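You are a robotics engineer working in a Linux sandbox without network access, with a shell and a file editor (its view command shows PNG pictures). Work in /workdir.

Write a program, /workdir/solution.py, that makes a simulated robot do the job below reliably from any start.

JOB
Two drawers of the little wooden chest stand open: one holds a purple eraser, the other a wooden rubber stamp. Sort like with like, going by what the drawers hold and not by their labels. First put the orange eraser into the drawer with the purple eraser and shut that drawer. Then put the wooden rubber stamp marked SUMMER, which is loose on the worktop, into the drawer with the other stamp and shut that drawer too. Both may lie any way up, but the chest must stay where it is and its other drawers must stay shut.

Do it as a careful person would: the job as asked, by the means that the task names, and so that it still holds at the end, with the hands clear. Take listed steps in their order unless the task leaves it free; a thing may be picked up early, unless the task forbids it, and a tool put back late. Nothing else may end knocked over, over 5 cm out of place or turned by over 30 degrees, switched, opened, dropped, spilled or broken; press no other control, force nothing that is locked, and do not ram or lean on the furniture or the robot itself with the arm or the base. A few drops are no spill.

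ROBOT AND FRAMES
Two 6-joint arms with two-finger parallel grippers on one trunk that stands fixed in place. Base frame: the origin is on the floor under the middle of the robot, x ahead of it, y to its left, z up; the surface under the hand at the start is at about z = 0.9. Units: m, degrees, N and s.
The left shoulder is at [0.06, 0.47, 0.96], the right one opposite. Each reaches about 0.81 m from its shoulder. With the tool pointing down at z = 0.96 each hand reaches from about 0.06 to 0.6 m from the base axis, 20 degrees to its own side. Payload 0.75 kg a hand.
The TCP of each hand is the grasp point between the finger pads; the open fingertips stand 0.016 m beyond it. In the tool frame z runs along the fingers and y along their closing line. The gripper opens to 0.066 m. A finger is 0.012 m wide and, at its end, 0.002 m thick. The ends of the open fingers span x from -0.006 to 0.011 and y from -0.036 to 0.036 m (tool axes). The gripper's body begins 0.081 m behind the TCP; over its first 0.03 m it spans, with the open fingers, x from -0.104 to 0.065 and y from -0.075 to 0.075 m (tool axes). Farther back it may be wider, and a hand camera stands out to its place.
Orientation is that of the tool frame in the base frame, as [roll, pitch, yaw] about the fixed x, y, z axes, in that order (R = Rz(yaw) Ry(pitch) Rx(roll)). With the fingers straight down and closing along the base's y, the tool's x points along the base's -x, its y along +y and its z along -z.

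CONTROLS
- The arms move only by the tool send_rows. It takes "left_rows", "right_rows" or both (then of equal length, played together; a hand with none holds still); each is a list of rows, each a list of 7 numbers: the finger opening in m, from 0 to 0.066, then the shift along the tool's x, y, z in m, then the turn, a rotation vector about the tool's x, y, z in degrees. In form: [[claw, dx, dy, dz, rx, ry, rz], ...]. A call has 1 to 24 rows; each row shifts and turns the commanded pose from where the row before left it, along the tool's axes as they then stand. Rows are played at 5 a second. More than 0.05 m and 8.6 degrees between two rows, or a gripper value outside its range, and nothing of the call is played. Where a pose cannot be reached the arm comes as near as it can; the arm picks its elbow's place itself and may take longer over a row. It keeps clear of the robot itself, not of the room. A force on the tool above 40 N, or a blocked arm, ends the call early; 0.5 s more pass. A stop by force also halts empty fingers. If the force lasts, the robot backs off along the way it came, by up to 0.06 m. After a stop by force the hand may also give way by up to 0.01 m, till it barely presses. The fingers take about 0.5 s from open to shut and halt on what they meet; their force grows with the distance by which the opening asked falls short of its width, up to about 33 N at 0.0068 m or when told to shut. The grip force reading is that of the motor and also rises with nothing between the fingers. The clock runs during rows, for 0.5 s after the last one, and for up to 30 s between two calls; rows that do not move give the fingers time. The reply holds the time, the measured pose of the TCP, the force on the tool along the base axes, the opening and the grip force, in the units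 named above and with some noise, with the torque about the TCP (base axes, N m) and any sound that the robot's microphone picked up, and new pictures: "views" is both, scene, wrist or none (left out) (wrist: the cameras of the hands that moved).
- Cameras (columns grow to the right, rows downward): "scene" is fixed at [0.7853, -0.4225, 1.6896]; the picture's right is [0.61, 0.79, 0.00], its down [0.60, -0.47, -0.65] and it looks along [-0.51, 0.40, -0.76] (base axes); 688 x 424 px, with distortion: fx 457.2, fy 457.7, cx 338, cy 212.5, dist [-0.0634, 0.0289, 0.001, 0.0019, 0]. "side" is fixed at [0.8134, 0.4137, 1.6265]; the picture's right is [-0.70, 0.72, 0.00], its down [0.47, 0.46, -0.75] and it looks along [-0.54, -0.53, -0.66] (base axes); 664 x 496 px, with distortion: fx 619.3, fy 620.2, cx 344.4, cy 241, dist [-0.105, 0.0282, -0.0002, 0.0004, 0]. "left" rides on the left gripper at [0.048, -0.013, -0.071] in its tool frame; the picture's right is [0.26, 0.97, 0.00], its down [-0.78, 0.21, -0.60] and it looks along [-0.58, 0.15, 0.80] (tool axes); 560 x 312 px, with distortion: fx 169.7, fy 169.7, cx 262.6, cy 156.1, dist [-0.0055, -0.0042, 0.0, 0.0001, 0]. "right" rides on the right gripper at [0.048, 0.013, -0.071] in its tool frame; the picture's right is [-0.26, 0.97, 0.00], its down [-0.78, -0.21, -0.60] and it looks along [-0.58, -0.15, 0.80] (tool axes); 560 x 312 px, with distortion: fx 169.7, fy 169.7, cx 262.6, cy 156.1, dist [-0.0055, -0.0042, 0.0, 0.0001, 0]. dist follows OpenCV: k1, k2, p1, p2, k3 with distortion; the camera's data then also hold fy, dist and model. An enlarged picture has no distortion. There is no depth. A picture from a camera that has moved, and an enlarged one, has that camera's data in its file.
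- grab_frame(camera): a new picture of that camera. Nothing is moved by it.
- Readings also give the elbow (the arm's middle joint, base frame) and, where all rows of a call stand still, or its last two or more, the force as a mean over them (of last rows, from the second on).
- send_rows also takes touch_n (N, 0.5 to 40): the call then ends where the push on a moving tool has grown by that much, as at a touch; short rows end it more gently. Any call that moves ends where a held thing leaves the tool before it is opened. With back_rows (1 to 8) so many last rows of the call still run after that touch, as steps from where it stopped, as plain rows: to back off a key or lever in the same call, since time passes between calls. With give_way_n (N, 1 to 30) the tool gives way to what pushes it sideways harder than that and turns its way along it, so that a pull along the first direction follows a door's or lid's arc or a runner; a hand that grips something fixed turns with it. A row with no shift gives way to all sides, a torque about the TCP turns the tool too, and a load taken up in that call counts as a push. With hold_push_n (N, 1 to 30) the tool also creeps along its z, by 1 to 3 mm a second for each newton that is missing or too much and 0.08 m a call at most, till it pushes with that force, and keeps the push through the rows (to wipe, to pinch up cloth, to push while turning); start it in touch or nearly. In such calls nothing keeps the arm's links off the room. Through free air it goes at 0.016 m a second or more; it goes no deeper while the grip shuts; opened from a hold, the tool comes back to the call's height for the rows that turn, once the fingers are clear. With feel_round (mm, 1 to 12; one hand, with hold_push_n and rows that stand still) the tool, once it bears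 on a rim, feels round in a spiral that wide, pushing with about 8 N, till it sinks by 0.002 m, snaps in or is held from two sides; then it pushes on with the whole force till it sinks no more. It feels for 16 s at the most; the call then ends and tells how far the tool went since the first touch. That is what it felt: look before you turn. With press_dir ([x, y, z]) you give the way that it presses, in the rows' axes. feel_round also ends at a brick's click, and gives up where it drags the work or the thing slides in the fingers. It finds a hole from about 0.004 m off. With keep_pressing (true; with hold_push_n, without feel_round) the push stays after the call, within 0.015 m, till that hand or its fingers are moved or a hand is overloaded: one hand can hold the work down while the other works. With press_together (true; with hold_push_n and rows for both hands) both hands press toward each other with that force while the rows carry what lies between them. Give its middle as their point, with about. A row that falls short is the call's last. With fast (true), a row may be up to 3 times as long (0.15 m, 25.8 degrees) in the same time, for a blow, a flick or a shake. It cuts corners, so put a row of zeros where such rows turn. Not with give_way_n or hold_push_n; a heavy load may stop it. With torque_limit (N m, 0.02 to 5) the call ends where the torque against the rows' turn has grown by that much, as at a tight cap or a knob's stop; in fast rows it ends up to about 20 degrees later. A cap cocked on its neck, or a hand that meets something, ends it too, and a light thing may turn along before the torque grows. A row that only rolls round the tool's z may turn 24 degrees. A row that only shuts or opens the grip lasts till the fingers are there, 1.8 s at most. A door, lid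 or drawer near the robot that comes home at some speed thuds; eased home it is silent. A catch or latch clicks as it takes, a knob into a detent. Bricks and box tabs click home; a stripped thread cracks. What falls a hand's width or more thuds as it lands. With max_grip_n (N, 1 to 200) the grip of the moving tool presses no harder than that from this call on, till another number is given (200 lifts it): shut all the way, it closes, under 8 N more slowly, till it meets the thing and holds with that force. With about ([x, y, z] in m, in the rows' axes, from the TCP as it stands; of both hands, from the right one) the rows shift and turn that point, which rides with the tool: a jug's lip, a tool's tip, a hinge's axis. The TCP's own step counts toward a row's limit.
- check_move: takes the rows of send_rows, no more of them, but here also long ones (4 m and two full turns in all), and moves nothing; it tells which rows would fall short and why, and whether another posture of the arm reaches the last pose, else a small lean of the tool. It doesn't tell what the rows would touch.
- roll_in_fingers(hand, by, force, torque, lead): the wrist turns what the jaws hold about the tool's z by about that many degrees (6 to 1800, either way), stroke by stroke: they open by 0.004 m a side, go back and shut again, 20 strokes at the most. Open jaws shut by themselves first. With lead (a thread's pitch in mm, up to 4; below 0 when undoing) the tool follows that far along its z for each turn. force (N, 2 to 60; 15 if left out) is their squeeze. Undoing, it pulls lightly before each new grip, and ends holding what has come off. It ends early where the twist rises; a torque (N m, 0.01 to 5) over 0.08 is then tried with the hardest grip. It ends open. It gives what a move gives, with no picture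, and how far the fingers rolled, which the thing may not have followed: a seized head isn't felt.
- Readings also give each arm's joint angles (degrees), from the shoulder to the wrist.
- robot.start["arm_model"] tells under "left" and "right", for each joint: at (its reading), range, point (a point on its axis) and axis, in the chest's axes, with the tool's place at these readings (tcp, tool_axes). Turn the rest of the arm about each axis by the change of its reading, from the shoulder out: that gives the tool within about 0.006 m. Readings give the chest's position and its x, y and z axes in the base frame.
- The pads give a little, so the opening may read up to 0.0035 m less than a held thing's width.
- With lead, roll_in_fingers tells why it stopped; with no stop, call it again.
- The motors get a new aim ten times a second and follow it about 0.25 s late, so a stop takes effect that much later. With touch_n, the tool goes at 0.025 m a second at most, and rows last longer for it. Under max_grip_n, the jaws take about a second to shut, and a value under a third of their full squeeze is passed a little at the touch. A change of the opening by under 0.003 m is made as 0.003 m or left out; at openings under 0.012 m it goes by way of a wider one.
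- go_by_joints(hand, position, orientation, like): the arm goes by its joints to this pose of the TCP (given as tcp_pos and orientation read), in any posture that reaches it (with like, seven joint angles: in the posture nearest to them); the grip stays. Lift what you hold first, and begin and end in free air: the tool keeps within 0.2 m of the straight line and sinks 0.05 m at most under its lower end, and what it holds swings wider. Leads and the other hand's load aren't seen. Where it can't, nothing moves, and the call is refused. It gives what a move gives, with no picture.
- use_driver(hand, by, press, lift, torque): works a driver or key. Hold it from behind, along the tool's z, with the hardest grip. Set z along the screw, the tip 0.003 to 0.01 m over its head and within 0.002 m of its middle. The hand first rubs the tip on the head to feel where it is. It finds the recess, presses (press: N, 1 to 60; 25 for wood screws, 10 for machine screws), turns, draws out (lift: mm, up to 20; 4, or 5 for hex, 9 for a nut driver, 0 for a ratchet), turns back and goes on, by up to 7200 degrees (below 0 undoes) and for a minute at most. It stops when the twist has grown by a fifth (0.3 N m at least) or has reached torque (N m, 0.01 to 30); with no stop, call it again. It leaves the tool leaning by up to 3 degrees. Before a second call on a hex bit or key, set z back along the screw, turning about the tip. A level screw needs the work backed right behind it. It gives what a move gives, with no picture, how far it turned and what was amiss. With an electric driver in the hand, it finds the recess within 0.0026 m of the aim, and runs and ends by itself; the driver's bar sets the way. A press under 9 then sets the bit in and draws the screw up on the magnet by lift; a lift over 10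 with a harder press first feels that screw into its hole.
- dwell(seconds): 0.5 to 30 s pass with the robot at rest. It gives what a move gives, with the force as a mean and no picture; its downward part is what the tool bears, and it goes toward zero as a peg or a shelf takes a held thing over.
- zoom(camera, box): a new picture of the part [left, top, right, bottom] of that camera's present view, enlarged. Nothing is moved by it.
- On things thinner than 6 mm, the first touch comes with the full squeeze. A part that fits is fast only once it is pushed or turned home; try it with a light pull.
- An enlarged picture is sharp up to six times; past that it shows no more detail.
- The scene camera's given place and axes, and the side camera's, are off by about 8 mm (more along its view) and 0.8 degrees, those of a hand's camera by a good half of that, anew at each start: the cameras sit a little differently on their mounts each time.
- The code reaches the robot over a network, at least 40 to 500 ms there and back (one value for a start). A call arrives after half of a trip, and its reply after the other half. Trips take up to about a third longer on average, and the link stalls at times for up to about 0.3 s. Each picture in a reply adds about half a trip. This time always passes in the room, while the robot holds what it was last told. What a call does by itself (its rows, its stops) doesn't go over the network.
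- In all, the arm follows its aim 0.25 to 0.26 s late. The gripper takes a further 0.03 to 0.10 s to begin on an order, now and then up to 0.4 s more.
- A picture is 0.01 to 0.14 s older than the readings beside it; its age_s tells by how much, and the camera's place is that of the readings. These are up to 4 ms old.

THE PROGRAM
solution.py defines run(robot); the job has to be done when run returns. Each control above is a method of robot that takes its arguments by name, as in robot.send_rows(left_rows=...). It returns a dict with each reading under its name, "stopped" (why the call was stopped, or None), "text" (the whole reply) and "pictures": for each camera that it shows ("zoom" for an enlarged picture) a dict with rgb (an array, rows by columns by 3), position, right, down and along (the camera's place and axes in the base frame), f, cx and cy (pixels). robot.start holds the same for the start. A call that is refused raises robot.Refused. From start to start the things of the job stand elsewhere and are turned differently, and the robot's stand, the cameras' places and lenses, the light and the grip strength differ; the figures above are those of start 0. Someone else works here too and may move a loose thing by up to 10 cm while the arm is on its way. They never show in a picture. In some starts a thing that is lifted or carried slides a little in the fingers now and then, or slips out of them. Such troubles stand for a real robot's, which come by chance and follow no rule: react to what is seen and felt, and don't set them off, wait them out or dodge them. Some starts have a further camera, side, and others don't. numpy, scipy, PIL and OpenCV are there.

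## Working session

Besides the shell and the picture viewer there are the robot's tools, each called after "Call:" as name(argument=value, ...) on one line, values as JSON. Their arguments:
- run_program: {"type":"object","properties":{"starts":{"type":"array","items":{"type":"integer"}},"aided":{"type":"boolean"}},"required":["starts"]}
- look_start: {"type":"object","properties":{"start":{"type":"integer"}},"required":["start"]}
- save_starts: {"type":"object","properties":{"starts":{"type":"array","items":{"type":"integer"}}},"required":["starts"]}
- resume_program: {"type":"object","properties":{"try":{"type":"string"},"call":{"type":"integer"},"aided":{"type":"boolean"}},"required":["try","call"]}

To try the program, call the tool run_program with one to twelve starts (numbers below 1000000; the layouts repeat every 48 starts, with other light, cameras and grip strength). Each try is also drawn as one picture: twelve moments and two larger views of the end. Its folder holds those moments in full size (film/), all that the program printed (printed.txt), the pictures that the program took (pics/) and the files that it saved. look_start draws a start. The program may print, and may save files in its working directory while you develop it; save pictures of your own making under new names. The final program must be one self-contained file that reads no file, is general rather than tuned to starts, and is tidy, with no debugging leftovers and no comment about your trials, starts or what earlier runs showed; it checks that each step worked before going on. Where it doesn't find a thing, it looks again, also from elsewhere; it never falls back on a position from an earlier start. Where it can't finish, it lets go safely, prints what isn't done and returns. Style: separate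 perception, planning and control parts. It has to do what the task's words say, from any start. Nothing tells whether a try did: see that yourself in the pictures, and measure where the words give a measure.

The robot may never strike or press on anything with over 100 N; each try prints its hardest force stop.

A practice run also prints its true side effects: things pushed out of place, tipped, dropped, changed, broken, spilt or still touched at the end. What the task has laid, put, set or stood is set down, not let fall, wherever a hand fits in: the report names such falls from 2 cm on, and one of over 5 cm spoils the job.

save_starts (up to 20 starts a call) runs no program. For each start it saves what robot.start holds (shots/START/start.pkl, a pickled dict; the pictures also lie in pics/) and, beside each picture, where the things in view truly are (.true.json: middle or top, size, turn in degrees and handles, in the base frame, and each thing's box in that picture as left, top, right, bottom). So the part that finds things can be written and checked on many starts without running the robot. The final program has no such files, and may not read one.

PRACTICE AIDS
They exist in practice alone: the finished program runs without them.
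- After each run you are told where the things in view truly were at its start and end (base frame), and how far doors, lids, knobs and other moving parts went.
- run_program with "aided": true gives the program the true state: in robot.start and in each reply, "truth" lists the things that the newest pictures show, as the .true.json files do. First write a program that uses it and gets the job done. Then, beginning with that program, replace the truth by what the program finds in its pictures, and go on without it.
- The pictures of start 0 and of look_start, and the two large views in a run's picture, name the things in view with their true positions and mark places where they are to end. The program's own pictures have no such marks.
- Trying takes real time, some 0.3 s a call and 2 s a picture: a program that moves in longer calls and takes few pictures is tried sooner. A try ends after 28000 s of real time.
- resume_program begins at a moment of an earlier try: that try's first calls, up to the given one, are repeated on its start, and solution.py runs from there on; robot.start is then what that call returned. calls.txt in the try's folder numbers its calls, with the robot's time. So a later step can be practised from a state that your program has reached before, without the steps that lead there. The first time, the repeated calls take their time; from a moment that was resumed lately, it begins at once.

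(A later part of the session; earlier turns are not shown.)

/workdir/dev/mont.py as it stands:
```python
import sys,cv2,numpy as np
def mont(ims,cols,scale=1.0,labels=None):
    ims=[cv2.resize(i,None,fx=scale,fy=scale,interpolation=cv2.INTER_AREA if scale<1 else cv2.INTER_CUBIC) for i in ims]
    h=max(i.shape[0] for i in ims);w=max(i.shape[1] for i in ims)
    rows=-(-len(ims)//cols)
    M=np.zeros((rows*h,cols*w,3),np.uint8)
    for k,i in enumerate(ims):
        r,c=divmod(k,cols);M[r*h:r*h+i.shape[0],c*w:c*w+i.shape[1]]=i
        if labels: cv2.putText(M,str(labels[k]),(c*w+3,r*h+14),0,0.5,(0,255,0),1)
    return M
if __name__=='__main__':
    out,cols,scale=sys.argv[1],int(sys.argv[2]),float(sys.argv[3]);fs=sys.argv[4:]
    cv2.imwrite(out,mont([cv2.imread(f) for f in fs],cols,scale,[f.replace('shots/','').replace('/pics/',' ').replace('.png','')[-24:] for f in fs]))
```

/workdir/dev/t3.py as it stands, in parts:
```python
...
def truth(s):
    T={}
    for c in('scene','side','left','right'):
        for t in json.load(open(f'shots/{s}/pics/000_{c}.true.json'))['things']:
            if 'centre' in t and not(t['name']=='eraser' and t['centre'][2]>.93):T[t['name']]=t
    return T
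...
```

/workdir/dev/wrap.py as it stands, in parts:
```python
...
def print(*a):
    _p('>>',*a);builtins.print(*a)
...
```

```bash
cd /workdir && cat dev/t3.py dev/t13.py dev/load.py dev/ed.py dev/x_drag.py; cat dev/wrap.py
```

```text
exec(open('/workdir/dev/load.py').read())
def truth(s):
    T={}
    for c in('scene','side','left','right'):
        for t in json.load(open(f'shots/{s}/pics/000_{c}.true.json'))['things']:
            if 'centre' in t and not(t['name']=='eraser' and t['centre'][2]>.93):T[t['name']]=t
    return T
for s in [int(a) for a in sys.argv[1:]] or range(48):
    st=pickle.load(open(f'shots/{s}/start.pkl','rb'));T=truth(s);g=T['gems drawer']['centre'];ch=Chest(shift(g[0]+.027,g[1],.9),[.075,.075,0])
    K={h:Kinematics(st,h) for h in HANDS};line=f'{s:2d} {g[0]+.027:.3f} {g[1]:5.2f}';t0=time.time()
    F={n:pose(T[n]['centre'])@turn('z',T[n]['yaw']) for n in('eraser','summer stamp')}
    for col,th,n,res in((0,ORANGE_ERASER,'eraser',PURPLE_ERASER),(1,LOOSE_STAMP,'summer stamp',OTHER_STAMP)):
        rf=shift(-.005,Chest.COLUMNS[col],.058+res.half[2])@turn('z',90)
        things=[(res,ch.frame@rf)]+([(LOOSE_STAMP,F['summer stamp'])] if col==0 else [])
        room=Room(ch,things);gr=Grasp(th.half);be=Berth(ch,col,carry(rf,res.corners),th.half)
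        P={h:plan_stowing(K[h],room,gr,be,F[n]) for h in HANDS};h=max(P,key=lambda h:P[h][0]);v,x=P[h]
        G=gr.tools(x[None])[0];v2,y=plan_release(K[h],room,be,G,None);fr=be.poses(y[None])
        line+=f' | {h[0]} {v:5.1f} g{x[0]:4.0f}{x[1]*1e3:4.0f} rel {v2:4.1f} ypr{y[2]:5.0f}{y[3]:4.0f}{y[4]:4.0f} m {be.margin(fr)[0]:.1f} h {room.hand(ch.frame@fr@G,be.release)[0]:.1f} d{(fr[0,2,3]-.058-th.half[2])*1e3:3.0f} b{K[h].inverse(ch.frame@fr[0]@G)[2]/DEG:3.0f}'
        if v<2.5:
            I={h:plan_stowing(K[h],room,gr,be,None)[0] for h in HANDS};line+=f' ideal l{I["left"]:.1f} r{I["right"]:.1f}'
        def room_at(o):
            out=list(ch.out);out[col]=o;return Room(Chest(ch.frame,out))
        if 0:line+=' push '+'/'.join(f'{plan_push(K[h],room_at,ch,col)[0]:.1f}' for h in HANDS)
        ch.out[col]=0
    print(line,f'{time.time()-t0:.0f}s',flush=True)
# coverage: things moved at random; can they be picked or dragged?
exec(open('/workdir/dev/t3.py').read().split("for s in [int")[0])
rng=np.random.default_rng(int(sys.argv[1]));n=0
while n<int(sys.argv[2]):
    s=rng.integers(48);col=rng.integers(2)
    st=pickle.load(open(f'shots/{s}/start.pkl','rb'));T=truth(s);g=T['gems drawer']['centre'];ch=Chest(shift(g[0]+.027,g[1],.9),[.075*(col==0),.075,0])
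    K={h:Kinematics(st,h) for h in HANDS};th,nm=((ORANGE_ERASER,'eraser'),(LOOSE_STAMP,'summer stamp'))[col]
    a=rng.uniform(0,2*np.pi);d=rng.uniform(.05,.1);F=shift(d*np.cos(a),d*np.sin(a))@pose(T[nm]['centre'])@turn('z',T[nm]['yaw'])
    room=Room(ch,[],lambda p:np.zeros(p.shape[:-1]));gr=Grasp(th.half)
    if room.distance(F[None],gr.points)[0]<3:continue
    n+=1
    if room.distance(F[None],gr.points)[0]>50:continue
    def take(h):return maximise(lambda x:gr.either_way(K[h],room,np.broadcast_to(F,(len(x),4,4)),gr.tools(x))[0]-gr.cost(x),gr.bounds,400,6)[0]
    v=max(take(h) for h in HANDS)
    if v>-8:continue
    t0=time.time();P={h:plan_drag(K[h],room,ch,th.half,F) for h in HANDS};h=max(P,key=lambda h:P[h][0]);L=inverse(ch.frame)@F;tool=F@P[h][1]
    print(n,s,nm[:6],(L[:2,3]*1e3).round(),round(heading(L)),f'take {v:.1f} drag {h[0]} {P[h][0]:.1f} tip',(carry(P[h][1],Gripper.TIP[None])[0]*1e3).round(),'lean',round(np.arccos(-tool[2,2])/DEG),'clear',room.hand(tool[None],0).round(1),'way',(P[h][2][:2,3]*1e3).round(),f'{time.time()-t0:.0f}s',flush=True)
import glob,sys,pickle,time,json
sys.path.insert(0,'/workdir/dev')
from mont import mont
for _f in sorted(glob.glob('/workdir/parts/*.py')): exec(compile(open(_f).read(),_f,'exec'))
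np.set_printoptions(suppress=True,linewidth=170)
def toolof(r,h): return pose(r[h+'_tcp_pos'],Rotation.from_euler('xyz',r[h+'_orientation'],degrees=True).as_matrix())
def draw(view,fitter,frame,sc=1,col=(0,0,255),im=None):
    if im is None:
        im=view.rgb[...,::-1].astype(np.uint8).copy();im[view.blocked>0]=im[view.blocked>0]//2+np.array([40,0,0],np.uint8)
        im=cv2.resize(im,None,fx=sc,fy=sc,interpolation=cv2.INTER_CUBIC)
    P,N,K=fitter.samples(frame)
    if len(P):
        U=view.pixels(carry(frame,P));o,s=fitter.edges_near(U,N,K,2)
        for u,a,b in zip(U,o,s):cv2.circle(im,tuple(int(v) for v in np.rint((u+.5)*sc-.5)),1,(0,200,0) if b and abs(a)<1 else col,-1)
    return im
def sub(f,a,b):
    f='/workdir/parts/'+f;s=open(f).read();assert s.count(a)==1,(f,a,s.count(a));open(f,'w').write(s.replace(a,b))
def between(f,a,b,new):
    f='/workdir/parts/'+f;s=open(f).read();assert s.count(a)==1,(f,a,s.count(a));i=s.index(a);j=s.index(b,i+1) if b else len(s);open(f,'w').write(s[:i]+new+s[j:])

# ---- practice: drag first, then drop in and about the drawer ----
_done={};_rng=np.random.default_rng(int(abs(time.time())*1000)%100000)
_opp=Job.plan_pick
def _pp(self,thing,resident,grasp,may_stage):
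    if _DRAG and not _done.get(('drag',thing)) and inverse(self.chest.frame)[0]@self.places[thing][:,3]>-.15:
        _done[('drag',thing)]=1;return None
    return _opp(self,thing,resident,grasp,may_stage)
Job.plan_pick=_pp
_olow=Job.lower
def _low(self,berth,row):
    hold,arm=self.hold,self.hold.arm;k=_done.get(hold.thing,0)
    if k>=_DROPS:return _olow(self,berth,row)
    _done[hold.thing]=k+1;rise=berth.rise(berth.poses(row[None]))[0];back=_rng.choice(_BACK)
    arm.line(shift(-back,0,0)@berth.tool(row,rise,hold.grip));_p('   DROP',hold.thing.name,back)
    arm.grip(berth.release+.006);arm.grip(0)
    raise Setback('dropped for practice')
Job.lower=_low
_oh=Chest.holds
def _holds(self,column,points):
    r=_oh(self,column,points);_p('   holds',r,(carry(inverse(self.frame),points).max(0)*1000));return r
Chest.holds=_holds


# ---- dev wrapper ----
import pickle, time, sys, traceback, builtins
np.set_printoptions(suppress=True,linewidth=200,precision=1)
_LOG=open('log.txt','w')
def _p(*a):builtins.print(*a,file=_LOG,flush=True)
def print(*a):
    _p('>>',*a);builtins.print(*a)
class _Rec:
    def __init__(s,r):s.r=r;s.start=r.start;s.Refused=r.Refused;s.log=[];s.truth={};s.note(r.start)
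    def note(s,x):
        for t in x.get('truth') or []:
            n=t['name']
            if n=='eraser':
                if 'purple' not in s.truth and t['centre'][2]>.95 and len(s.log)<25:s.truth['purple']=t
                p=s.truth.get('purple')
                if p and abs(t['centre'][1]-p['centre'][1])<.004 and abs(t['centre'][2]-.964)<.002 and abs(abs(t['yaw'])-90)<8 and t['centre'][0]>p['centre'][0]-.006:n='purple'
            s.truth[n]=t
    def __getattr__(s,n):
        def f(**k):
            try:x=getattr(s.r,n)(**k)
            except s.Refused as e:
                s.log.append((n,k,str(e)));_p('   REFUSED',n,e);raise
            s.log.append((n,k,x));s.note(x)
            if n=='send_rows':
                if x['stopped']:_p('   STOP call',len(s.log),x['stopped'],x['left_force'],x['right_force'])
                snd=[l for l in x['text'].split('\n') if any(w in l for w in('sound','heard','reach','short','thud','click'))]
                if snd:_p('   TEXT',len(s.log),snd)
            return x
        return f
_N=[0];_TN={'orange eraser':'eraser','purple eraser':'purple','SUMMER stamp':'summer stamp','other stamp':'school stamp'}
def _terr(thing,frame):
    t=_R.truth.get(_TN[thing.name]);c=_R.truth.get('trim chest')
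    if t is None or c is None or frame is None or _J[0].chest is None:return ''
    C=pose(c['centre'])@turn('z',c['yaw']+90)@shift(-.055,0,-.052);f=C@inverse(_J[0].chest.frame)@frame
    return f" ERR {(f[:3,3]-t['centre'])*1000} yaw{(heading(f)-t['yaw']+90)%180-90:.0f} T({t['tilt']})"
def _draw(ft,fit,name):
    v=ft.view;im=v.rgb[...,::-1].astype(np.uint8).copy();im[v.blocked>0]=im[v.blocked>0]//2+np.array([40,0,0],np.uint8)
    P,N,K=ft.samples(fit.frame)
    if len(P):
        U=v.pixels(carry(fit.frame,P));o,s=ft.edges_near(U,N,K,2)
        for u,a,b in zip(U,o,s):cv2.circle(im,tuple(int(x) for x in np.rint(u)),1,(0,200,0) if b and abs(a)<1 else (0,0,255),-1)
    cv2.imwrite(f'{name}.jpg',im)
_fits=[]
_ob=Fitter.best
def _best(self,*a):
    f=_ob(self,*a);_fits.append((self,f));return f
Fitter.best=_best
def _fmt(x):
    if isinstance(x,Chest):return f'chest {_fmt(x.frame)} out {np.array(x.out)*1000}'
    if isinstance(x,Fit):return f'fit {x.share:.2f}/{x.count:.0f}'
    if isinstance(x,np.ndarray) and x.shape==(4,4):return f'{x[:3,3]*1000} rpy{Rotation.from_matrix(x[:3,:3]).as_euler("xyz",degrees=True).round()}'
    if isinstance(x,dict):return str({getattr(k,"name",k):_fmt(v) for k,v in x.items()})
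    if isinstance(x,tuple):return ' '.join(_fmt(v) for v in x)
    if isinstance(x,(Arm,Camera,Thing)):return getattr(x,'hand',None) or x.name
    if isinstance(x,np.ndarray):return str(np.where(np.abs(x)<.1,x*1000,x))
    if isinstance(x,float):return f'{x:.4f}'
    return str(x) if isinstance(x,(int,bool,np.bool_,np.integer,str,type(None))) else ''
def _perc(name):
    g=globals()[name]
    def f(*a,**k):
        n=len(_fits);cam=a[0] if isinstance(a[0],Camera) else None;tip=lambda:cam.frame@(inverse(cam.mount)@pose(Gripper.TIP) if hasattr(cam,'mount') else np.eye(4));b=tip() if cam else None
        r=g(*a,**k);s='';e=''
        if len(_fits)>n:
            ft,fit=max(_fits[n:],key=lambda p:p[1].merit);_N[0]+=1;tag=f'f{_N[0]:03d}_{name}';_draw(ft,fit,tag)
            s=f'f{_N[0]} mk {fit.marks:.2f} sh {fit.share:.2f} n {fit.count:.0f} su {fit.surprise:.1f}';del _fits[n:];c=tip() if cam else None
            if cam and name!='find_held':s+=f' corr {(c-b)[:3,3]*1000} {gap(b,c)[1]/DEG:.1f}'
        if name=='follow_chest':e=' '+_fmt(a[2].frame)
        if name=='find_thing':e=_terr(a[2],r)
        if name in('find_in_drawer','find_tumbled'):e=_terr(a[1],r)
        if name=='find_tumbled':pickle.dump(dict(views=[(dict(rgb=v.rgb.astype(np.uint8),f=v.f,cx=v.centre[0]+.5,cy=v.centre[1]+.5),v.frame,v.blocked) for v in a[0]],thing=a[1].name,chest=(a[2].frame,a[2].out),column=a[3],others=[(t.name,F) for t,F in a[4]],truth=dict(_R.truth)),open(f'tumbled_{len(_R.log)}.pkl','wb'))
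        if name=='find_again':e=_terr(a[1],r)
        if name=='find_held' and r is not None:e=_terr(a[2],cam.arm.tool@r)
        if name=='drawer_out':e=' T'+str([round(t['now']*1000) for n,t in sorted(((n,t) for n,t in _R.truth.items() if 'now' in t and t['centre'][2]>.95),key=lambda p:p[1]['centre'][1])])+' chest'+str(_R.truth.get('trim chest',{}).get('centre'))
        _p(f'  [{len(_R.log)}] {name} {cam.name if cam else ""} {s} ->',_fmt(r)+e);return r
    globals()[name]=f
for _n in('find_chest','register','find_thing','find_again','find_in_drawer','find_tumbled','find_held','drawer_out','follow_chest'):_perc(_n)
def _step(cls,name,show=False):
    if not hasattr(cls,name):return
    g=getattr(cls,name)
    def f(self,*a,**k):
        if not show:_p(f'[{len(_R.log)}] {name}',' '.join(_fmt(x) for x in a))
        r=g(self,*a,**k)
        if show:_p(f'[{len(_R.log)}] {name} ->',_fmt(r))
        return r
    setattr(cls,name,f)
for _n in('inspect','glance','locate','lower','pick','set_down','put_in','let_go','look_after_release','drag','search_drawer','shut'):_step(Job,_n)
_step(Job,'plan_pick',True);_step(HandCamera,'find_mount',True)
def _plan(name):
    g=globals()[name]
    def f(*a,**k):
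        r=g(*a,**k);_p(f'  {name} {r[0]:.1f}',_fmt(r[1]));return r
    globals()[name]=f
for _n in('plan_stowing','plan_release','plan_staging','plan_push','plan_drag'):_plan(_n)
_ol=Arm.line
def _line(self,tool,*a,**k):
    _ol(self,tool,*a,**k);_p(f'    [{len(_R.log)}] line e{(carry(self.tool,Gripper.TIP[None])-carry(tool,Gripper.TIP[None]))[0]*1000} F{np.round(self.reply[self.hand+"_force"])} w{self.width*1000:.1f} b{self.joints[2]/DEG:.0f}')
Arm.line=_line
def _tr():
    c=_R.truth.get('trim chest')
    if c is None:return ''
    d=[round(t['now']*1000,1) for n,t in sorted(((n,t) for n,t in _R.truth.items() if 'now' in t and t['centre'][2]>.94),key=lambda p:p[1]['centre'][1])]
    return f"T{d[:2]} ch{np.array(c['centre'])*1000} y{c['yaw']:.0f} t{c['tilt']}"
_op=Arm.push
def _push(self,a,b,F,st):
    _op(self,a,b,F,st);_p(f'    [{len(_R.log)}] push',_tr(),'ff',F,'e',(self.tool-b)[:3,3]*1000,'F',np.array(self.reply[self.hand+'_force']),f'w{self.width*1000:.1f}')
Arm.push=_push
_J=[None];_oi=Job.__init__
def _init(self,r):_J[0]=self;_oi(self,r)
Job.__init__=_init
_run=run
def run(robot):
    global _R
    _R=_Rec(robot);t=time.process_time()
    try:_run(_R)
    except Exception:_p(traceback.format_exc());raise
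    finally:
        pickle.dump((robot.start,_R.log),open('rec.pkl','wb'));print('cpu',round(time.process_time()-t),'calls',len(_R.log))
```

```bash
cd /workdir && cat parts/40_search.py
```

```text
# =============================================================================
# Perception: finding the chest and the things
# =============================================================================

def level_poses(xs, ys, z, headings):
    """All the upright poses at this height with these places and headings."""
    x, y, angle = (a.ravel() for a in np.meshgrid(xs, ys, headings, indexing="ij"))
    return shift(x, y, z) @ turn("z", angle)


def sample(view, picture, pixels, otherwise):
    return np.where(view.free(pixels, 1), picture[view.index(pixels)], otherwise)


def outline_scores(view, likeness, frames, inside, corners, margin):
    """For each pose, how much better a colour fills a shape's outline than a ring round it."""
    seen = inverse(view.frame) @ frames
    compass = turn("z", np.arange(12) * 30)[:, :2, 0]
    hull = view.pixels(carry(seen, corners))
    ring = np.take_along_axis(hull, (hull @ compass.T).argmax(1)[..., None], 1)
    ring = ring + compass * (1.5 + margin * view.f / np.maximum(seen[:, 2, 3], 0.02))[:, None, None]
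    ring = np.concatenate([ring, (ring + np.roll(ring, 1, 1)) / 2], 1)
    fill = sample(view, likeness, view.pixels(carry(seen, inside)), 0.3).mean(1)
    return fill - 1.5 * sample(view, likeness, ring, 0.2).mean(1)


def best_apart(frames, scores, distance, count):
    """The indices of the best poses that lie apart from each other."""
    chosen, left = [], np.ones(len(frames), bool)
    while left.any() and len(chosen) < count:
        chosen.append(np.where(left, scores, -np.inf).argmax())
        left &= np.linalg.norm(frames[:, :3, 3] - frames[chosen[-1], :3, 3], axis=1) > distance
    return chosen


def coloured_places(view, likeness, area, step, z, lift):
    """The places of a grid over an area where the point this high above z shows the colour."""
    places = level_poses(*(np.arange(low, high + step / 2, step) for low, high in area), z, [0])
    seen = carry(inverse(view.frame), places[:, :3, 3] + lift)
    return places[(seen[:, 2] > 0.03) & (sample(view, likeness, view.pixels(seen), 0) > 0.4)]


def chest_candidates(view):
    """Chests with two top drawers open that would explain the wood in the picture, the likeliest first."""
    likeness = view.likeness("wood")
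    places = coloured_places(view, likeness, ((0.3, 0.8), (-0.8, 0.8)), 0.012, TABLE_Z, [0.03, 0, Chest.BODY[1, 2]])
    frames = (places[:, None] @ turn("z", np.arange(-24, 25, 8))).reshape(-1, 4, 4)
    if not len(frames):
        return []
    scores, outs = [], Chest.TRAVEL * (1 - np.eye(3))
    for out in outs:
        parts = [Chest.BODY] + [Chest(np.eye(4), out).drawer_box(k) for k in np.flatnonzero(out)]
        inside = [box_grid(shrunk(box, 6 * MM), counts) for box, counts in zip(parts, [(3, 6, 2), (3, 3, 1), (3, 3, 1)])]
        inside[1][:, 2] = inside[2][:, 2] = Chest.RIM
        corners = np.concatenate([box_corners(box) for box in parts])
        scores.append(outline_scores(view, likeness, frames, np.concatenate(inside), corners, 0.012))
    best = np.max(scores, 0)
    return [Chest(frames[k], outs[np.argmax(scores, 0)[k]]) for k in best_apart(frames, best, 0.05, 3) if best[k] > 0.15]


def chest_mask(view, chest):
    mask = np.zeros_like(view.blocked)
    for box in chest.solids():
        cv2.fillConvexPoly(mask, view.outline(carry(inverse(view.frame) @ chest.frame, box_corners(shrunk(box, -2 * MM)))), 1)
    return mask > 0


def thing_likeness(view, thing, chest):
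    """Where the picture has a thing's colour, with the print filled in. The chest counts neither for nor against."""
    size = 1 + 2 * int(1.5 * MM * view.f / (view.frame[2, 3] - TABLE_Z) + 0.5)
    likeness = cv2.morphologyEx(view.likeness(thing.colour), cv2.MORPH_CLOSE, np.ones((size, size)))
    return np.where(chest_mask(view, chest), np.float32(0.2), likeness)


def thing_scores(view, likeness, thing, frames):
    return outline_scores(view, likeness, frames, box_grid(thing.coloured, (5, 3, 2)), box_corners(thing.coloured), 6 * MM)


def thing_candidates(view, thing, chest, area, z):
    """Poses of a thing lying at the height z that would explain its colour in the picture, the likeliest first."""
    likeness = thing_likeness(view, thing, chest)
    places = coloured_places(view, cv2.blur(likeness, (3, 3)), area, 5 * MM, z + thing.half[2], 0)
    frames = (places[:, None] @ turn("z", np.arange(0, 180, 12)) @ shift(-thing.coloured[:, 0].mean())).reshape(-1, 4, 4)
    if not len(frames):
        return []
    parts = np.array_split(frames, len(frames) // 20000 + 1)
    scores = np.concatenate([thing_scores(view, likeness, thing, part) for part in parts])
    return [frames[k] for k in best_apart(frames, scores, 0.04, 4) if scores[k] > 0.25]


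def area_round(frame, reach):
    return frame[:2, 3, None] + [-reach, reach]


def on_worktop(frame):
    return frame[2, 3] < TABLE_Z + Chest.BOTTOM


FIRM = ((0, 0, 0), (0, 0, 0))


def find_chest(camera):
    """The chest, from wherever it shows in this camera's view; or None."""
    for rough in chest_candidates(camera.look()):
        view, loose = camera.look(rough.corners(0.04)), ((0, 0, 8), (20, 20, 0))
        outs = sorted(Chest.TRAVEL * (1 - np.eye(3)), key=lambda out: np.abs(out - rough.out).sum())
        trials = [Chest(frame, out) for frame in (pose(rough.frame[:3, 3]), rough.frame) for out in outs]
        fits = [camera.fitter(view, chest.shape(), chest.frame, loose).best(300) for chest in trials]
        fit, chest = max(zip(fits, trials), key=lambda pair: pair[0].count * pair[0].share)
        if fit.share > 0.4 and fit.count > 100:
            return Chest(camera.learn(view, fit, chest.frame, loose), chest.out)
    return None


def register(camera, view, chest, hidden=None, loose=FIRM):
    """Corrects the camera's belief, and a loose chest's place, by its edges in a view; tells whether they were found."""
    spread = camera.spread
    for doubt in (1, 9):
        camera.spread = spread * doubt
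        fit = camera.fitter(view, chest.shape(), chest.frame, loose, hidden=hidden).best(300)
        if fit.share > 0.42 and fit.count > 40:
            chest.frame = camera.learn(view, fit, chest.frame, loose)
            return True
    camera.spread = spread
    return False


def borne_out(fit, marks, share):
    """Whether enough of a thing's marks and edges show."""
    return fit.count > 28 and fit.marks > marks and fit.share > max(share, 1.12 - fit.marks)


def fit_thing(camera, view, thing, chest, frames, loose, marks):
    """The pose of a thing on the worktop near one of these, as the camera learns from it; or None."""
    hidden = view.behind(chest.frame, chest.solids())
    fits = [(camera.fitter(view, thing.shape, frame, loose, hidden=hidden).best(150), frame) for frame in frames]
    found = max((pair for pair in fits if borne_out(pair[0], marks, 0.5)), key=lambda pair: pair[0].merit, default=None)
    return camera.learn(view, *found, loose) if found else None


def ways_to_lie(thing, frame, z):
    """The poses in which a thing can lie at the height z with its coloured part where this pose has it."""
    middle = shift(thing.coloured[:, 0].mean())
    flat = shift(*(frame @ middle)[:2, 3], z) @ turn("z", heading(frame))
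    turns = turn("z", [0, 30, -30] if thing.symmetric else np.arange(0, 360, 45))
    return [flat @ way @ inverse(middle) @ thing.resting(rest) for rest in thing.rests for way in turns]


def find_thing(camera, view, thing, chest, area, z):
    """The pose of a thing that lies at the height z anywhere in an area of the view; or None."""
    loose = ((0.3, 0.3, 10), (5, 5, 0.3))
    for rough in thing_candidates(view, thing, chest, area, z):
        close = camera.look(carry(rough, box_corners(thing.box(0.03))))
        for frame in thing_candidates(close, thing, chest, area_round(rough, 0.04), z)[:1]:
            found = fit_thing(camera, close, thing, chest, ways_to_lie(thing, frame, z), loose, marks=0.66)
            if found is not None:
                return found
    return None


def find_again(camera, thing, chest, frame, loose):
    """The pose of a thing that lay within some mm and degrees of this one; or None."""
    view = camera.look(carry(frame, box_corners(thing.box(0.02 + 2 * loose * MM))))
    if not on_worktop(frame):
        return find_in_drawer(view, thing, chest, [frame], ((2, 2, 2), (1.5, 1.5, 1)), marks=0.45)
    return fit_thing(camera, view, thing, chest, [frame], ((0.3, 0.3, loose), (loose, loose, 0.3)), marks=0.45)


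def fit_in_drawer(view, thing, chest, frame, loose, starts=150):
    """A thing's fit near a pose in a drawer, in a view that has been corrected by the chest."""
    into_view, hidden = inverse(view.frame), view.behind(chest.frame, chest.solids(hollow=True))
    ways = twist_map(into_view) @ freedom(pose(frame[:3, 3]), *loose)
    return Fitter(view, thing.shape, into_view @ frame, ways, hidden, dark_ground=False).best(starts)


def has_room(thing, frame, chest, others):
    """Whether a thing in this pose touches the chest or one of the other things, and reaches into none of them."""
    core = box_grid(thing.box(-3 * MM), (9, 5, 3))
    return -0.5 < Room(chest, others, hollow=True).distance(frame[None], core)[0] < 8


def find_in_drawer(view, thing, chest, frames, loose, others=(), marks=0.6):
    """The pose of a thing that lies in a drawer, near one of these; or None."""
    fits = [fit_in_drawer(view, thing, chest, frame, loose) for frame in frames]
    fits = [fit for fit in fits if borne_out(fit, marks, 0.33) and has_room(thing, view.frame @ fit.frame, chest, others)]
    return view.frame @ max(fits, key=lambda fit: fit.merit).frame if fits else None


def find_tumbled(views, thing, chest, column, others):
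    """The pose of a thing that has fallen into a drawer, as two or more of these views bear it out; or None."""
    def agreed(frame):
        fits = []
        for view in 2 * views:
            fits.append(fit_in_drawer(view, thing, chest, frame, ((2.5, 2.5, 2.5), (1.5, 1.5, 1.5)), 20))
            if borne_out(fits[-1], 0.45, 0.4):
                frame = view.frame @ fits[-1].frame
        fits = fits[len(views):]
        sure = sum(borne_out(fit, 0.6, 0.5) for fit in fits) >= 2 and has_room(thing, frame, chest, others)
        return sure * sum(fit.merit for fit in fits), frame

    guesses, found = tumbled_poses(thing, chest, column), []
    for view in views:
        fits = [fit_in_drawer(view, thing, chest, guess, ((12, 12, 12), (13, 13, 4)), 100) for guess in guesses]
        frames = [view.frame @ fit.frame for fit in sorted(fits, key=lambda fit: -fit.merit) if borne_out(fit, 0.45, 0.4)]
        found += [agreed(frame) for frame in [frame for frame in frames if has_room(thing, frame, chest, others)][:6]]
    merit, frame = max(found, key=lambda pair: pair[0], default=(0, None))
    return frame if merit > 0 else None


def find_clutter(view, chest):
    """A function of points on the worktop: how likely it is that something lies there. The bare worktop is dark."""
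    light = view.smooth.mean(2)
    before = carry(chest.frame, box_grid([(-0.25, -0.25, 0), (-0.1, 0.25, 0)], (10, 30, 1)))
    bare = np.median(light[view.index(view.project(before))])
    picture = ramp(light, 1.5 * bare + 20, 2 * bare + 40)
    return lambda points: sample(view, picture, view.project(points), 0.5)


def find_held(camera, view, thing, guesses, hidden):
    """A held thing's pose in the tool frame: near the first guess, unless the view clearly shows it elsewhere; or None."""
    def fit(held, slide):
        ways = freedom(tips, (1, 4 * slide, 1.5), (2 * slide, 1, 1.5 * slide))
        return Fitter(view, thing.shape, inverse(camera.mount) @ held, ways, hidden, dark_ground=False).best(150 * slide)

    tips = inverse(camera.mount) @ pose(Gripper.TIP)
    near = fit(guesses[0], 1)
    best = max([fit(held, 4) for held in guesses], key=lambda fit: fit.merit)
    if near.merit > 0.87 * best.merit:
        best = near
    return camera.mount @ best.frame if best.share > 0.5 and best.count > 30 else None


def label_out(view, chest, column, drop, farthest):
    """How far before the chest a drawer's label shows, which is paler than the wood round it; and how clearly."""
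    outs = np.arange(-4 * MM, farthest, 0.25 * MM)
    ys = Chest.COLUMNS[column] + np.linspace(-0.9, 0.9, 21) * Chest.LABEL_HALF
    zs = Chest.LABEL_Z[:, None] - drop + np.array([[-0.8, 0.8], [0.8, -0.8]]) * MM
    points = np.stack(np.broadcast_arrays(-outs[:, None, None, None], ys, zs[..., None]), -1)
    pixels = view.project(carry(chest.frame, points.reshape(-1, 3))).reshape(len(outs), 2, 2, len(ys), 2)
    outside, inside = np.moveaxis(view.between_pixels(view.warmth(), pixels), 2, 0)
    shown = view.free(pixels).all(2)
    contrasts = (np.clip(10 * (outside - inside), -1, 1) * shown).sum(2) / (shown.sum(2) + 4)
    clearness = np.sqrt(np.maximum(contrasts, 0).prod(1))
    return outs[np.argmax(clearness)], clearness.max()


def drawer_out(view, chest, column):
    """How far a top drawer stands out, if possible as against the shut one below it; or None if it doesn't show."""
    out, clearness = label_out(view, chest, column, 0, Chest.TRAVEL + 6 * MM)
    zero, zero_clearness = label_out(view, chest, column, Chest.ROW_PITCH, 4 * MM)
    return max(out - zero * (zero_clearness > 0.5), 0) if clearness > 0.35 else None


def follow_chest(camera, view, chest, column):
    """Corrects the chest's place after a push on a drawer, without going by that drawer; tells whether it was found."""
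    swept = shrunk(chest.with_out(column, chest.out[column] + Chest.KNOB_LENGTH).drawer_box(column), -2 * MM)
    body = chest.with_out(column, 0)
    found = register(camera, view, body, view.behind(chest.frame, [swept]), ((0, 0, 2), (4, 3, 0)))
    chest.frame = body.frame
    return found


def in_drawer_poses(thing, chest, column):
    """Poses of a thing lying across a drawer's floor, from front to back."""
    xs = np.arange(Chest.WALL - chest.out[column] + thing.half[1], 0.01, 0.014)
    headings = [90] if thing.symmetric else [90, -90]
    return chest.frame @ level_poses(xs, [Chest.COLUMNS[column]], Chest.FLOOR + thing.half[2], headings)


def tumbled_poses(thing, chest, column):
    """Poses of a thing that has fallen into the middle of a drawer: every way round, flat, leaning or on end."""
    middle = chest.frame @ shift(-chest.out[column] / 2, Chest.COLUMNS[column], Chest.FLOOR)
    ways = range(0, 180 if thing.symmetric else 360, 30)
    turns = [turn("z", way) @ turn("y", lean) for lean in range(-90, 91, 30) for way in ways if abs(lean) < 90 or way < 90]
    return [middle @ thing.resting(turned @ rest) for turned in turns for rest in thing.rests]


def find_residents(view, chest):
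    """What the two open drawers hold: for each of the two things its drawer and its pose; or None."""
    def purple(column):
        low, high = chest.drawer_box(column)
        layer = box_grid([(*low[:2], Chest.FLOOR + 0.012), (*high[:2], Chest.FLOOR + 0.012)], (30, 30, 1))
        return sample(view, likeness, view.project(carry(chest.frame, layer)), 0).mean()

    likeness = view.likeness("purple")
    plain, coloured = sorted(np.argsort(chest.out)[1:], key=purple)
    if purple(coloured) < 0.03 + 2 * purple(plain):
        return None
    loose = ((0.1, 0.1, 5), (7, 3, 0.3))
    found = {thing: (column, find_in_drawer(view, thing, chest, in_drawer_poses(thing, chest, column), loose))
             for thing, column in ((PURPLE_ERASER, coloured), (OTHER_STAMP, plain))}
    return found if all(frame is not None for _, frame in found.values()) else None
```

Call:
look_start(start=19)

```text
t: 0.0
left_tcp_pos: [0.3011, 0.47, 1.1831]
left_orientation: [-180.0, -0.3, -179.8]
left_force: [-0.3, 0.4, 0.4]
left_torque: [-0.01, 0.01, 0.03]
left_grip_width: 0.066
left_finger_force: 0.0
left_joint angles: [0.0, -17.5, 0.0, 84.2, 0.0, 113.7, 0.1]
left_elbow: [0.0271, 0.4702, 1.264]
right_tcp_pos: [0.3055, -0.2863, 1.1858]
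right_orientation: [-179.7, -0.2, 180.0]
right_force: [0.0, 0.2, 0.0]
right_torque: [0.0, -0.01, -0.02]
right_grip_width: 0.066
right_finger_force: 0.0
right_joint angles: [36.9, -4.9, 0.0, 70.9, -0.1, 114.3, 36.7]
right_elbow: [0.087, -0.4498, 1.2641]
chest position: [-0.0, -0.0001, 0.96]
chest axes: [[1.0, -0.0002, 0.0], [0.0002, 1.0, 0.0], [0.0, 0.0, 1.0]]
pictures: runs/022_start19/pics/000_scene.png, runs/022_start19/pics/000_right.png, runs/022_start19/pics/000_left.png, runs/022_start19/pics/000_side.png
```

View /workdir/runs/022_start19/pics/000_side.png

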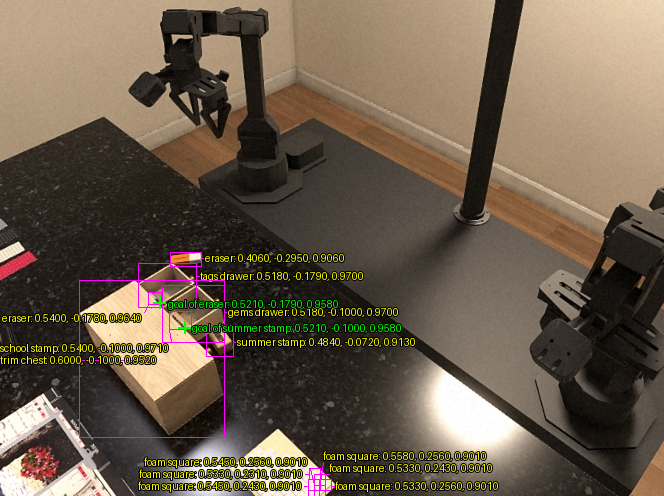

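```bash
cd /workdir && python - <<'E'
exec(open('dev/load.py').read())
exec(open('/workdir/dev/t3.py').read().split("for s in [int")[0])
for s in range(48):
    T=truth(s);g=T['gems drawer']['centre'];c=np.array([g[0]+.027,g[1]])
    o=[]
    for n in('eraser','summer stamp'):
        t=T[n];o.append(f"{n[:6]} {((np.array(t['centre'][:2])-c)*1000).round()} {t['yaw']:.0f}")
    print(s,c.round(3),' | '.join(o))
E
grep -n "drag\|push\|Trying" runs/021_start163/log.txt | head -40
```

```text
0 [0.545 0.05 ] eraser [ -97. -347.] -9 | summer [-224.  173.] 38
1 [ 0.545 -0.05 ] eraser [ -97. -115.] -20 | summer [-139.  293.] 16
2 [0.545 0.   ] eraser [-156. -231.] -40 | summer [-196.  214.] -122
3 [0.595 0.1  ] eraser [-134. -213.] 129 | summer [-133.  193.] -14
4 [0.545 0.05 ] eraser [-164. -306.] -101 | summer [-62. 114.] -55
5 [ 0.545 -0.05 ] eraser [ -23. -244.] 50 | summer [-75.  78.] 167
6 [ 0.545 -0.05 ] eraser [-140. -151.] 151 | summer [-27. 175.] -26
7 [ 0.545 -0.05 ] eraser [ -98. -263.] -138 | summer [-71.  72.] -64
8 [0.545 0.05 ] eraser [ -46. -159.] 102 | summer [-183.  123.] 165
9 [ 0.545 -0.05 ] eraser [-120. -146.] -156 | summer [-176.  199.] 72
10 [ 0.545 -0.05 ] eraser [-129. -108.] -45 | summer [-110.  263.] 143
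11 [0.545 0.05 ] eraser [-190. -140.] 140 | summer [-172.  176.] 43
12 [0.545 0.   ] eraser [-112. -124.] -110 | summer [-75. 189.] 104
13 [ 0.545 -0.05 ] eraser [-201. -202.] 96 | summer [-140.  203.] 139
14 [0.545 0.15 ] eraser [ -92. -306.] -24 | summer [-111.  113.] -82
15 [0.545 0.55 ] eraser [ -72. -264.] -39 | summer [-181.  158.] 74
16 [ 0.545 -0.1  ] eraser [ -69. -216.] 33 | summer [-131.   92.] 26
17 [ 0.595 -0.05 ] eraser [-194. -144.] -113 | summer [-95. 174.] -43
18 [ 0.545 -0.05 ] eraser [-206. -124.] -144 | summer [-62. 239.] 56
19 [ 0.545 -0.1  ] eraser [-139. -195.] 145 | summer [-61.  28.] -100
20 [0.545 0.05 ] eraser [-161. -245.] 45 | summer [-84. 194.] -74
21 [0.545 0.05 ] eraser [ -39. -304.] -93 | summer [-222.  183.] -117
22 [ 0.545 -0.05 ] eraser [-131. -147.] -14 | summer [-233.  206.] -1
23 [ 0.545 -0.05 ] eraser [-119. -276.] -165 | summer [-146.  277.] 153
24 [0.545 0.15 ] eraser [-191. -232.] -20 | summer [-21. 155.] 160
25 [0.545 0.05 ] eraser [-184. -185.] 87 | summer [-73. 147.] -137
26 [ 0.545 -0.05 ] eraser [-125. -326.] -2 | summer [-54. 225.] -33
27 [0.545 0.05 ] eraser [ -55. -336.] -80 | summer [-64. 237.] 108
28 [ 0.595 -0.05 ] eraser [-213. -206.] -32 | summer [-74. 272.] 94
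29 [0.545 0.15 ] eraser [-131. -345.] -121 | summer [-209.  106.] 157
30 [0.545 0.05 ] eraser [-158. -304.] -100 | summer [-196.  239.] 106
31 [ 0.545 -0.05 ] eraser [-124. -224.] 162 | summer [-143.  160.] 151
32 [0.545 0.15 ] eraser [-227. -181.] -38 | summer [-75.  92.] 57
33 [ 0.545 -0.05 ] eraser [-112. -114.] 22 | summer [-183.  176.] 165
34 [ 0.545 -0.1  ] eraser [-146. -229.] -36 | summer [-60. 285.] 96
35 [0.595 0.1  ] eraser [-158. -270.] 53 | summer [-92.  54.] 168
36 [ 0.595 -0.05 ] eraser [-101. -140.] -23 | summer [-154.   75.] 66
37 [ 0.545 -0.05 ] eraser [ -56. -210.] 168 | summer [-211.   57.] -110
38 [ 0.545 -0.05 ] eraser [ -68. -164.] 94 | summer [-140.  120.] -33
39 [ 0.545 -0.05 ] eraser [ -41. -284.] -66 | summer [-43. 207.] 128
40 [ 0.545 -0.05 ] eraser [-222. -268.] -88 | summer [-111.  290.] 177
41 [0.545 0.15 ] eraser [-153. -223.] 64 | summer [-59.  81.] 108
42 [0.545 0.05 ] eraser [-189. -158.] -67 | summer [-158.   78.] 155
43 [ 0.595 -0.1  ] eraser [-226. -138.] 0 | summer [-84.  17.] -176
44 [ 0.545 -0.05 ] eraser [-227. -190.] -39 | summer [-167.  181.] -164
45 [ 0.545 -0.05 ] eraser [ -76. -120.] -76 | summer [  7. 164.] 162
46 [ 0.545 -0.05 ] eraser [-215. -252.] -129 | summer [-118.  284.] -173
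47 [ 0.545 -0.05 ] eraser [-132. -105.] 27 | summer [-83. 160.] 89
40:>> Trying again: dropped for practice.
56:  plan_push -61.1 [-19. -68.  72.] rpy[ -97.    7. -136.]
57:  plan_push 6.6 [-18.7 -81.8  80.6] rpy[158.  40. 166.]
62:    [71] push T[57.4, 75.0] ch[602. -99. 952.] y-90 t0 ff [ 3.5  0.  -5.7] e [ 0.1  0.1 -0.3] F [-14.3  -9.6   5.7] w12.9
65:    [73] push T[34.6, 75.0] ch[602. -99. 952.] y-90 t0 ff [ 3.5  0.  -7.1] e [ 1.2 -1.4 -0.1] F [-15.  -11.    4.4] w12.9
68:    [75] push T[13.8, 75.0] ch[603. -99. 952.] y-90 t0 ff [  3.5   0.  -10.6] e [ 2.1 -1.7 -0.4] F [-14.7 -10.9   7.8] w12.9
71:    [77] push T[5.2, 75.0] ch[603. -99. 952.] y-90 t0 ff [  3.5   0.  -12. ] e [ 3.5 -2.2 -0.7] F [-15.4 -11.8   8.6] w12.9
74:    [79] push T[-0.0, 75.0] ch[604. -98. 952.] y-90 t0 ff [  3.5   0.  -12. ] e [ 3.6 -1.6 -0.9] F [-18.  -13.6   8. ] w12.9
77:    [81] push T[0.0, 75.0] ch[603. -98. 952.] y-90 t0 ff [2. 0. 0.] e [ 2.5 -2.  -0.2] F [-10.8  -9.6   0.4] w12.9
99:[99] drag SUMMER stamp 
100:  plan_drag -2.1 [22.1 -2.6 29. ] rpy[-143.   35.  113.]
101:  plan_drag -2.1 [17.4  1.1 27.2] rpy[-130.   31.  141.]
106:    [106] push T[0.0, 75.0] ch[603. -99. 952.] y-90 t0 ff [-0. -0. -7.] e [ 3.2  0.5 -0.2] F [ 5.4 13.2 11. ] w0.0
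107:    [108] push T[0.0, 75.0] ch[603. -99. 952.] y-90 t0 ff [-0. -0. -7.] e [  1.    0.8 -10.1] F [ 9.2 21.1 -4.2] w0.0
111:>> Trying again: the SUMMER stamp isn't where it was.
123:[115] drag SUMMER stamp 
124:  plan_drag -2.1 [ 6.9  3.2 28.4] rpy[133.  24. -46.]
125:  plan_drag -2.3 [10.3  2.3 26.3] rpy[-132.    3.  164.]
131:    [124] push T[0.0, 75.0] ch[ 604. -100.  952.] y-89 t0 ff [-0. -0. -7.] e [ 1.9 -2.3 -1.5] F [ 3.3 -2.6  8.1] w0.0
132:    [125] push T[0.0, 75.0] ch[ 604. -100.  952.] y-89 t0 ff [-0. -0. -7.] e [ -0.3  -0.2 -12.1] F [-8.6 12.3  2.5] w0.0
136:>> Trying again: the SUMMER stamp isn't where it was.
150:[136] drag SUMMER stamp 
151:  plan_drag -1.9 [ 0.5  3.3 29.4] rpy[-172.   59.   91.]
152:  plan_drag -1.5 [ 2.5  3.5 29.2] rpy[180.  60.  85.]
158:    [143] push T[0.0, 75.0] ch[ 604. -100.  952.] y-89 t0 ff [-0. -0. -7.] e [2.4 1.7 0.2] F [ 1.9  5.1 10.1] w0.0
159:    [145] push T[0.0, 75.0] ch[ 604. -100.  952.] y-89 t0 ff [-0. -0. -7.] e [  1.   -0.1 -10.4] F [ 6.9 16.1 -5.2] w0.0
163:>> Trying again: the SUMMER stamp isn't where it was.
175:[152] drag SUMMER stamp 
176:  plan_drag -1.9 [ 3.9  2.7 29.4] rpy[139.  23. -38.]
177:  plan_drag -1.5 [ 2.4  3.  29.5] rpy[180.  58.  85.]
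182:    [158] push T[0.0, 75.0] ch[ 604. -100.  952.] y-89 t0 ff [-0. -0. -7.] e [1.8 1.4 0.2] F [1.8 3.3 9.7] w0.0
183:    [160] push T[0.0, 75.0] ch[ 604. -100.  952.] y-89 t0 ff [-0. -0. -7.] e [-0.7  1.2 -9. ] F [ 7.6 16.9 -5.4] w0.0
187:>> Trying again: the SUMMER stamp isn't where it was.
199:[167] drag SUMMER stamp 
200:  plan_drag -1.9 [ 4.2  2.2 29.5] rpy[140.  24. -40.]
201:  plan_drag -1.5 [ 2.2  2.9 29.6] rpy[179.  57.  86.]
207:    [174] push T[0.0, 75.0] ch[ 604. -100.  952.] y-89 t0 ff [-0. -0. -7.] e [ 2.4  1.6 -0. ] F [ 3.1  9.7 10.7] w0.0
208:    [176] push T[0.0, 75.0] ch[ 604. -100.  952.] y-89 t0 ff [-0. -0. -7.] e [ 0.   1.2 -9.5] F [ 7.9 16.1 -5.8] w0.0
212:>> Trying again: the SUMMER stamp isn't where it was.
226:[188] drag SUMMER stamp 
```

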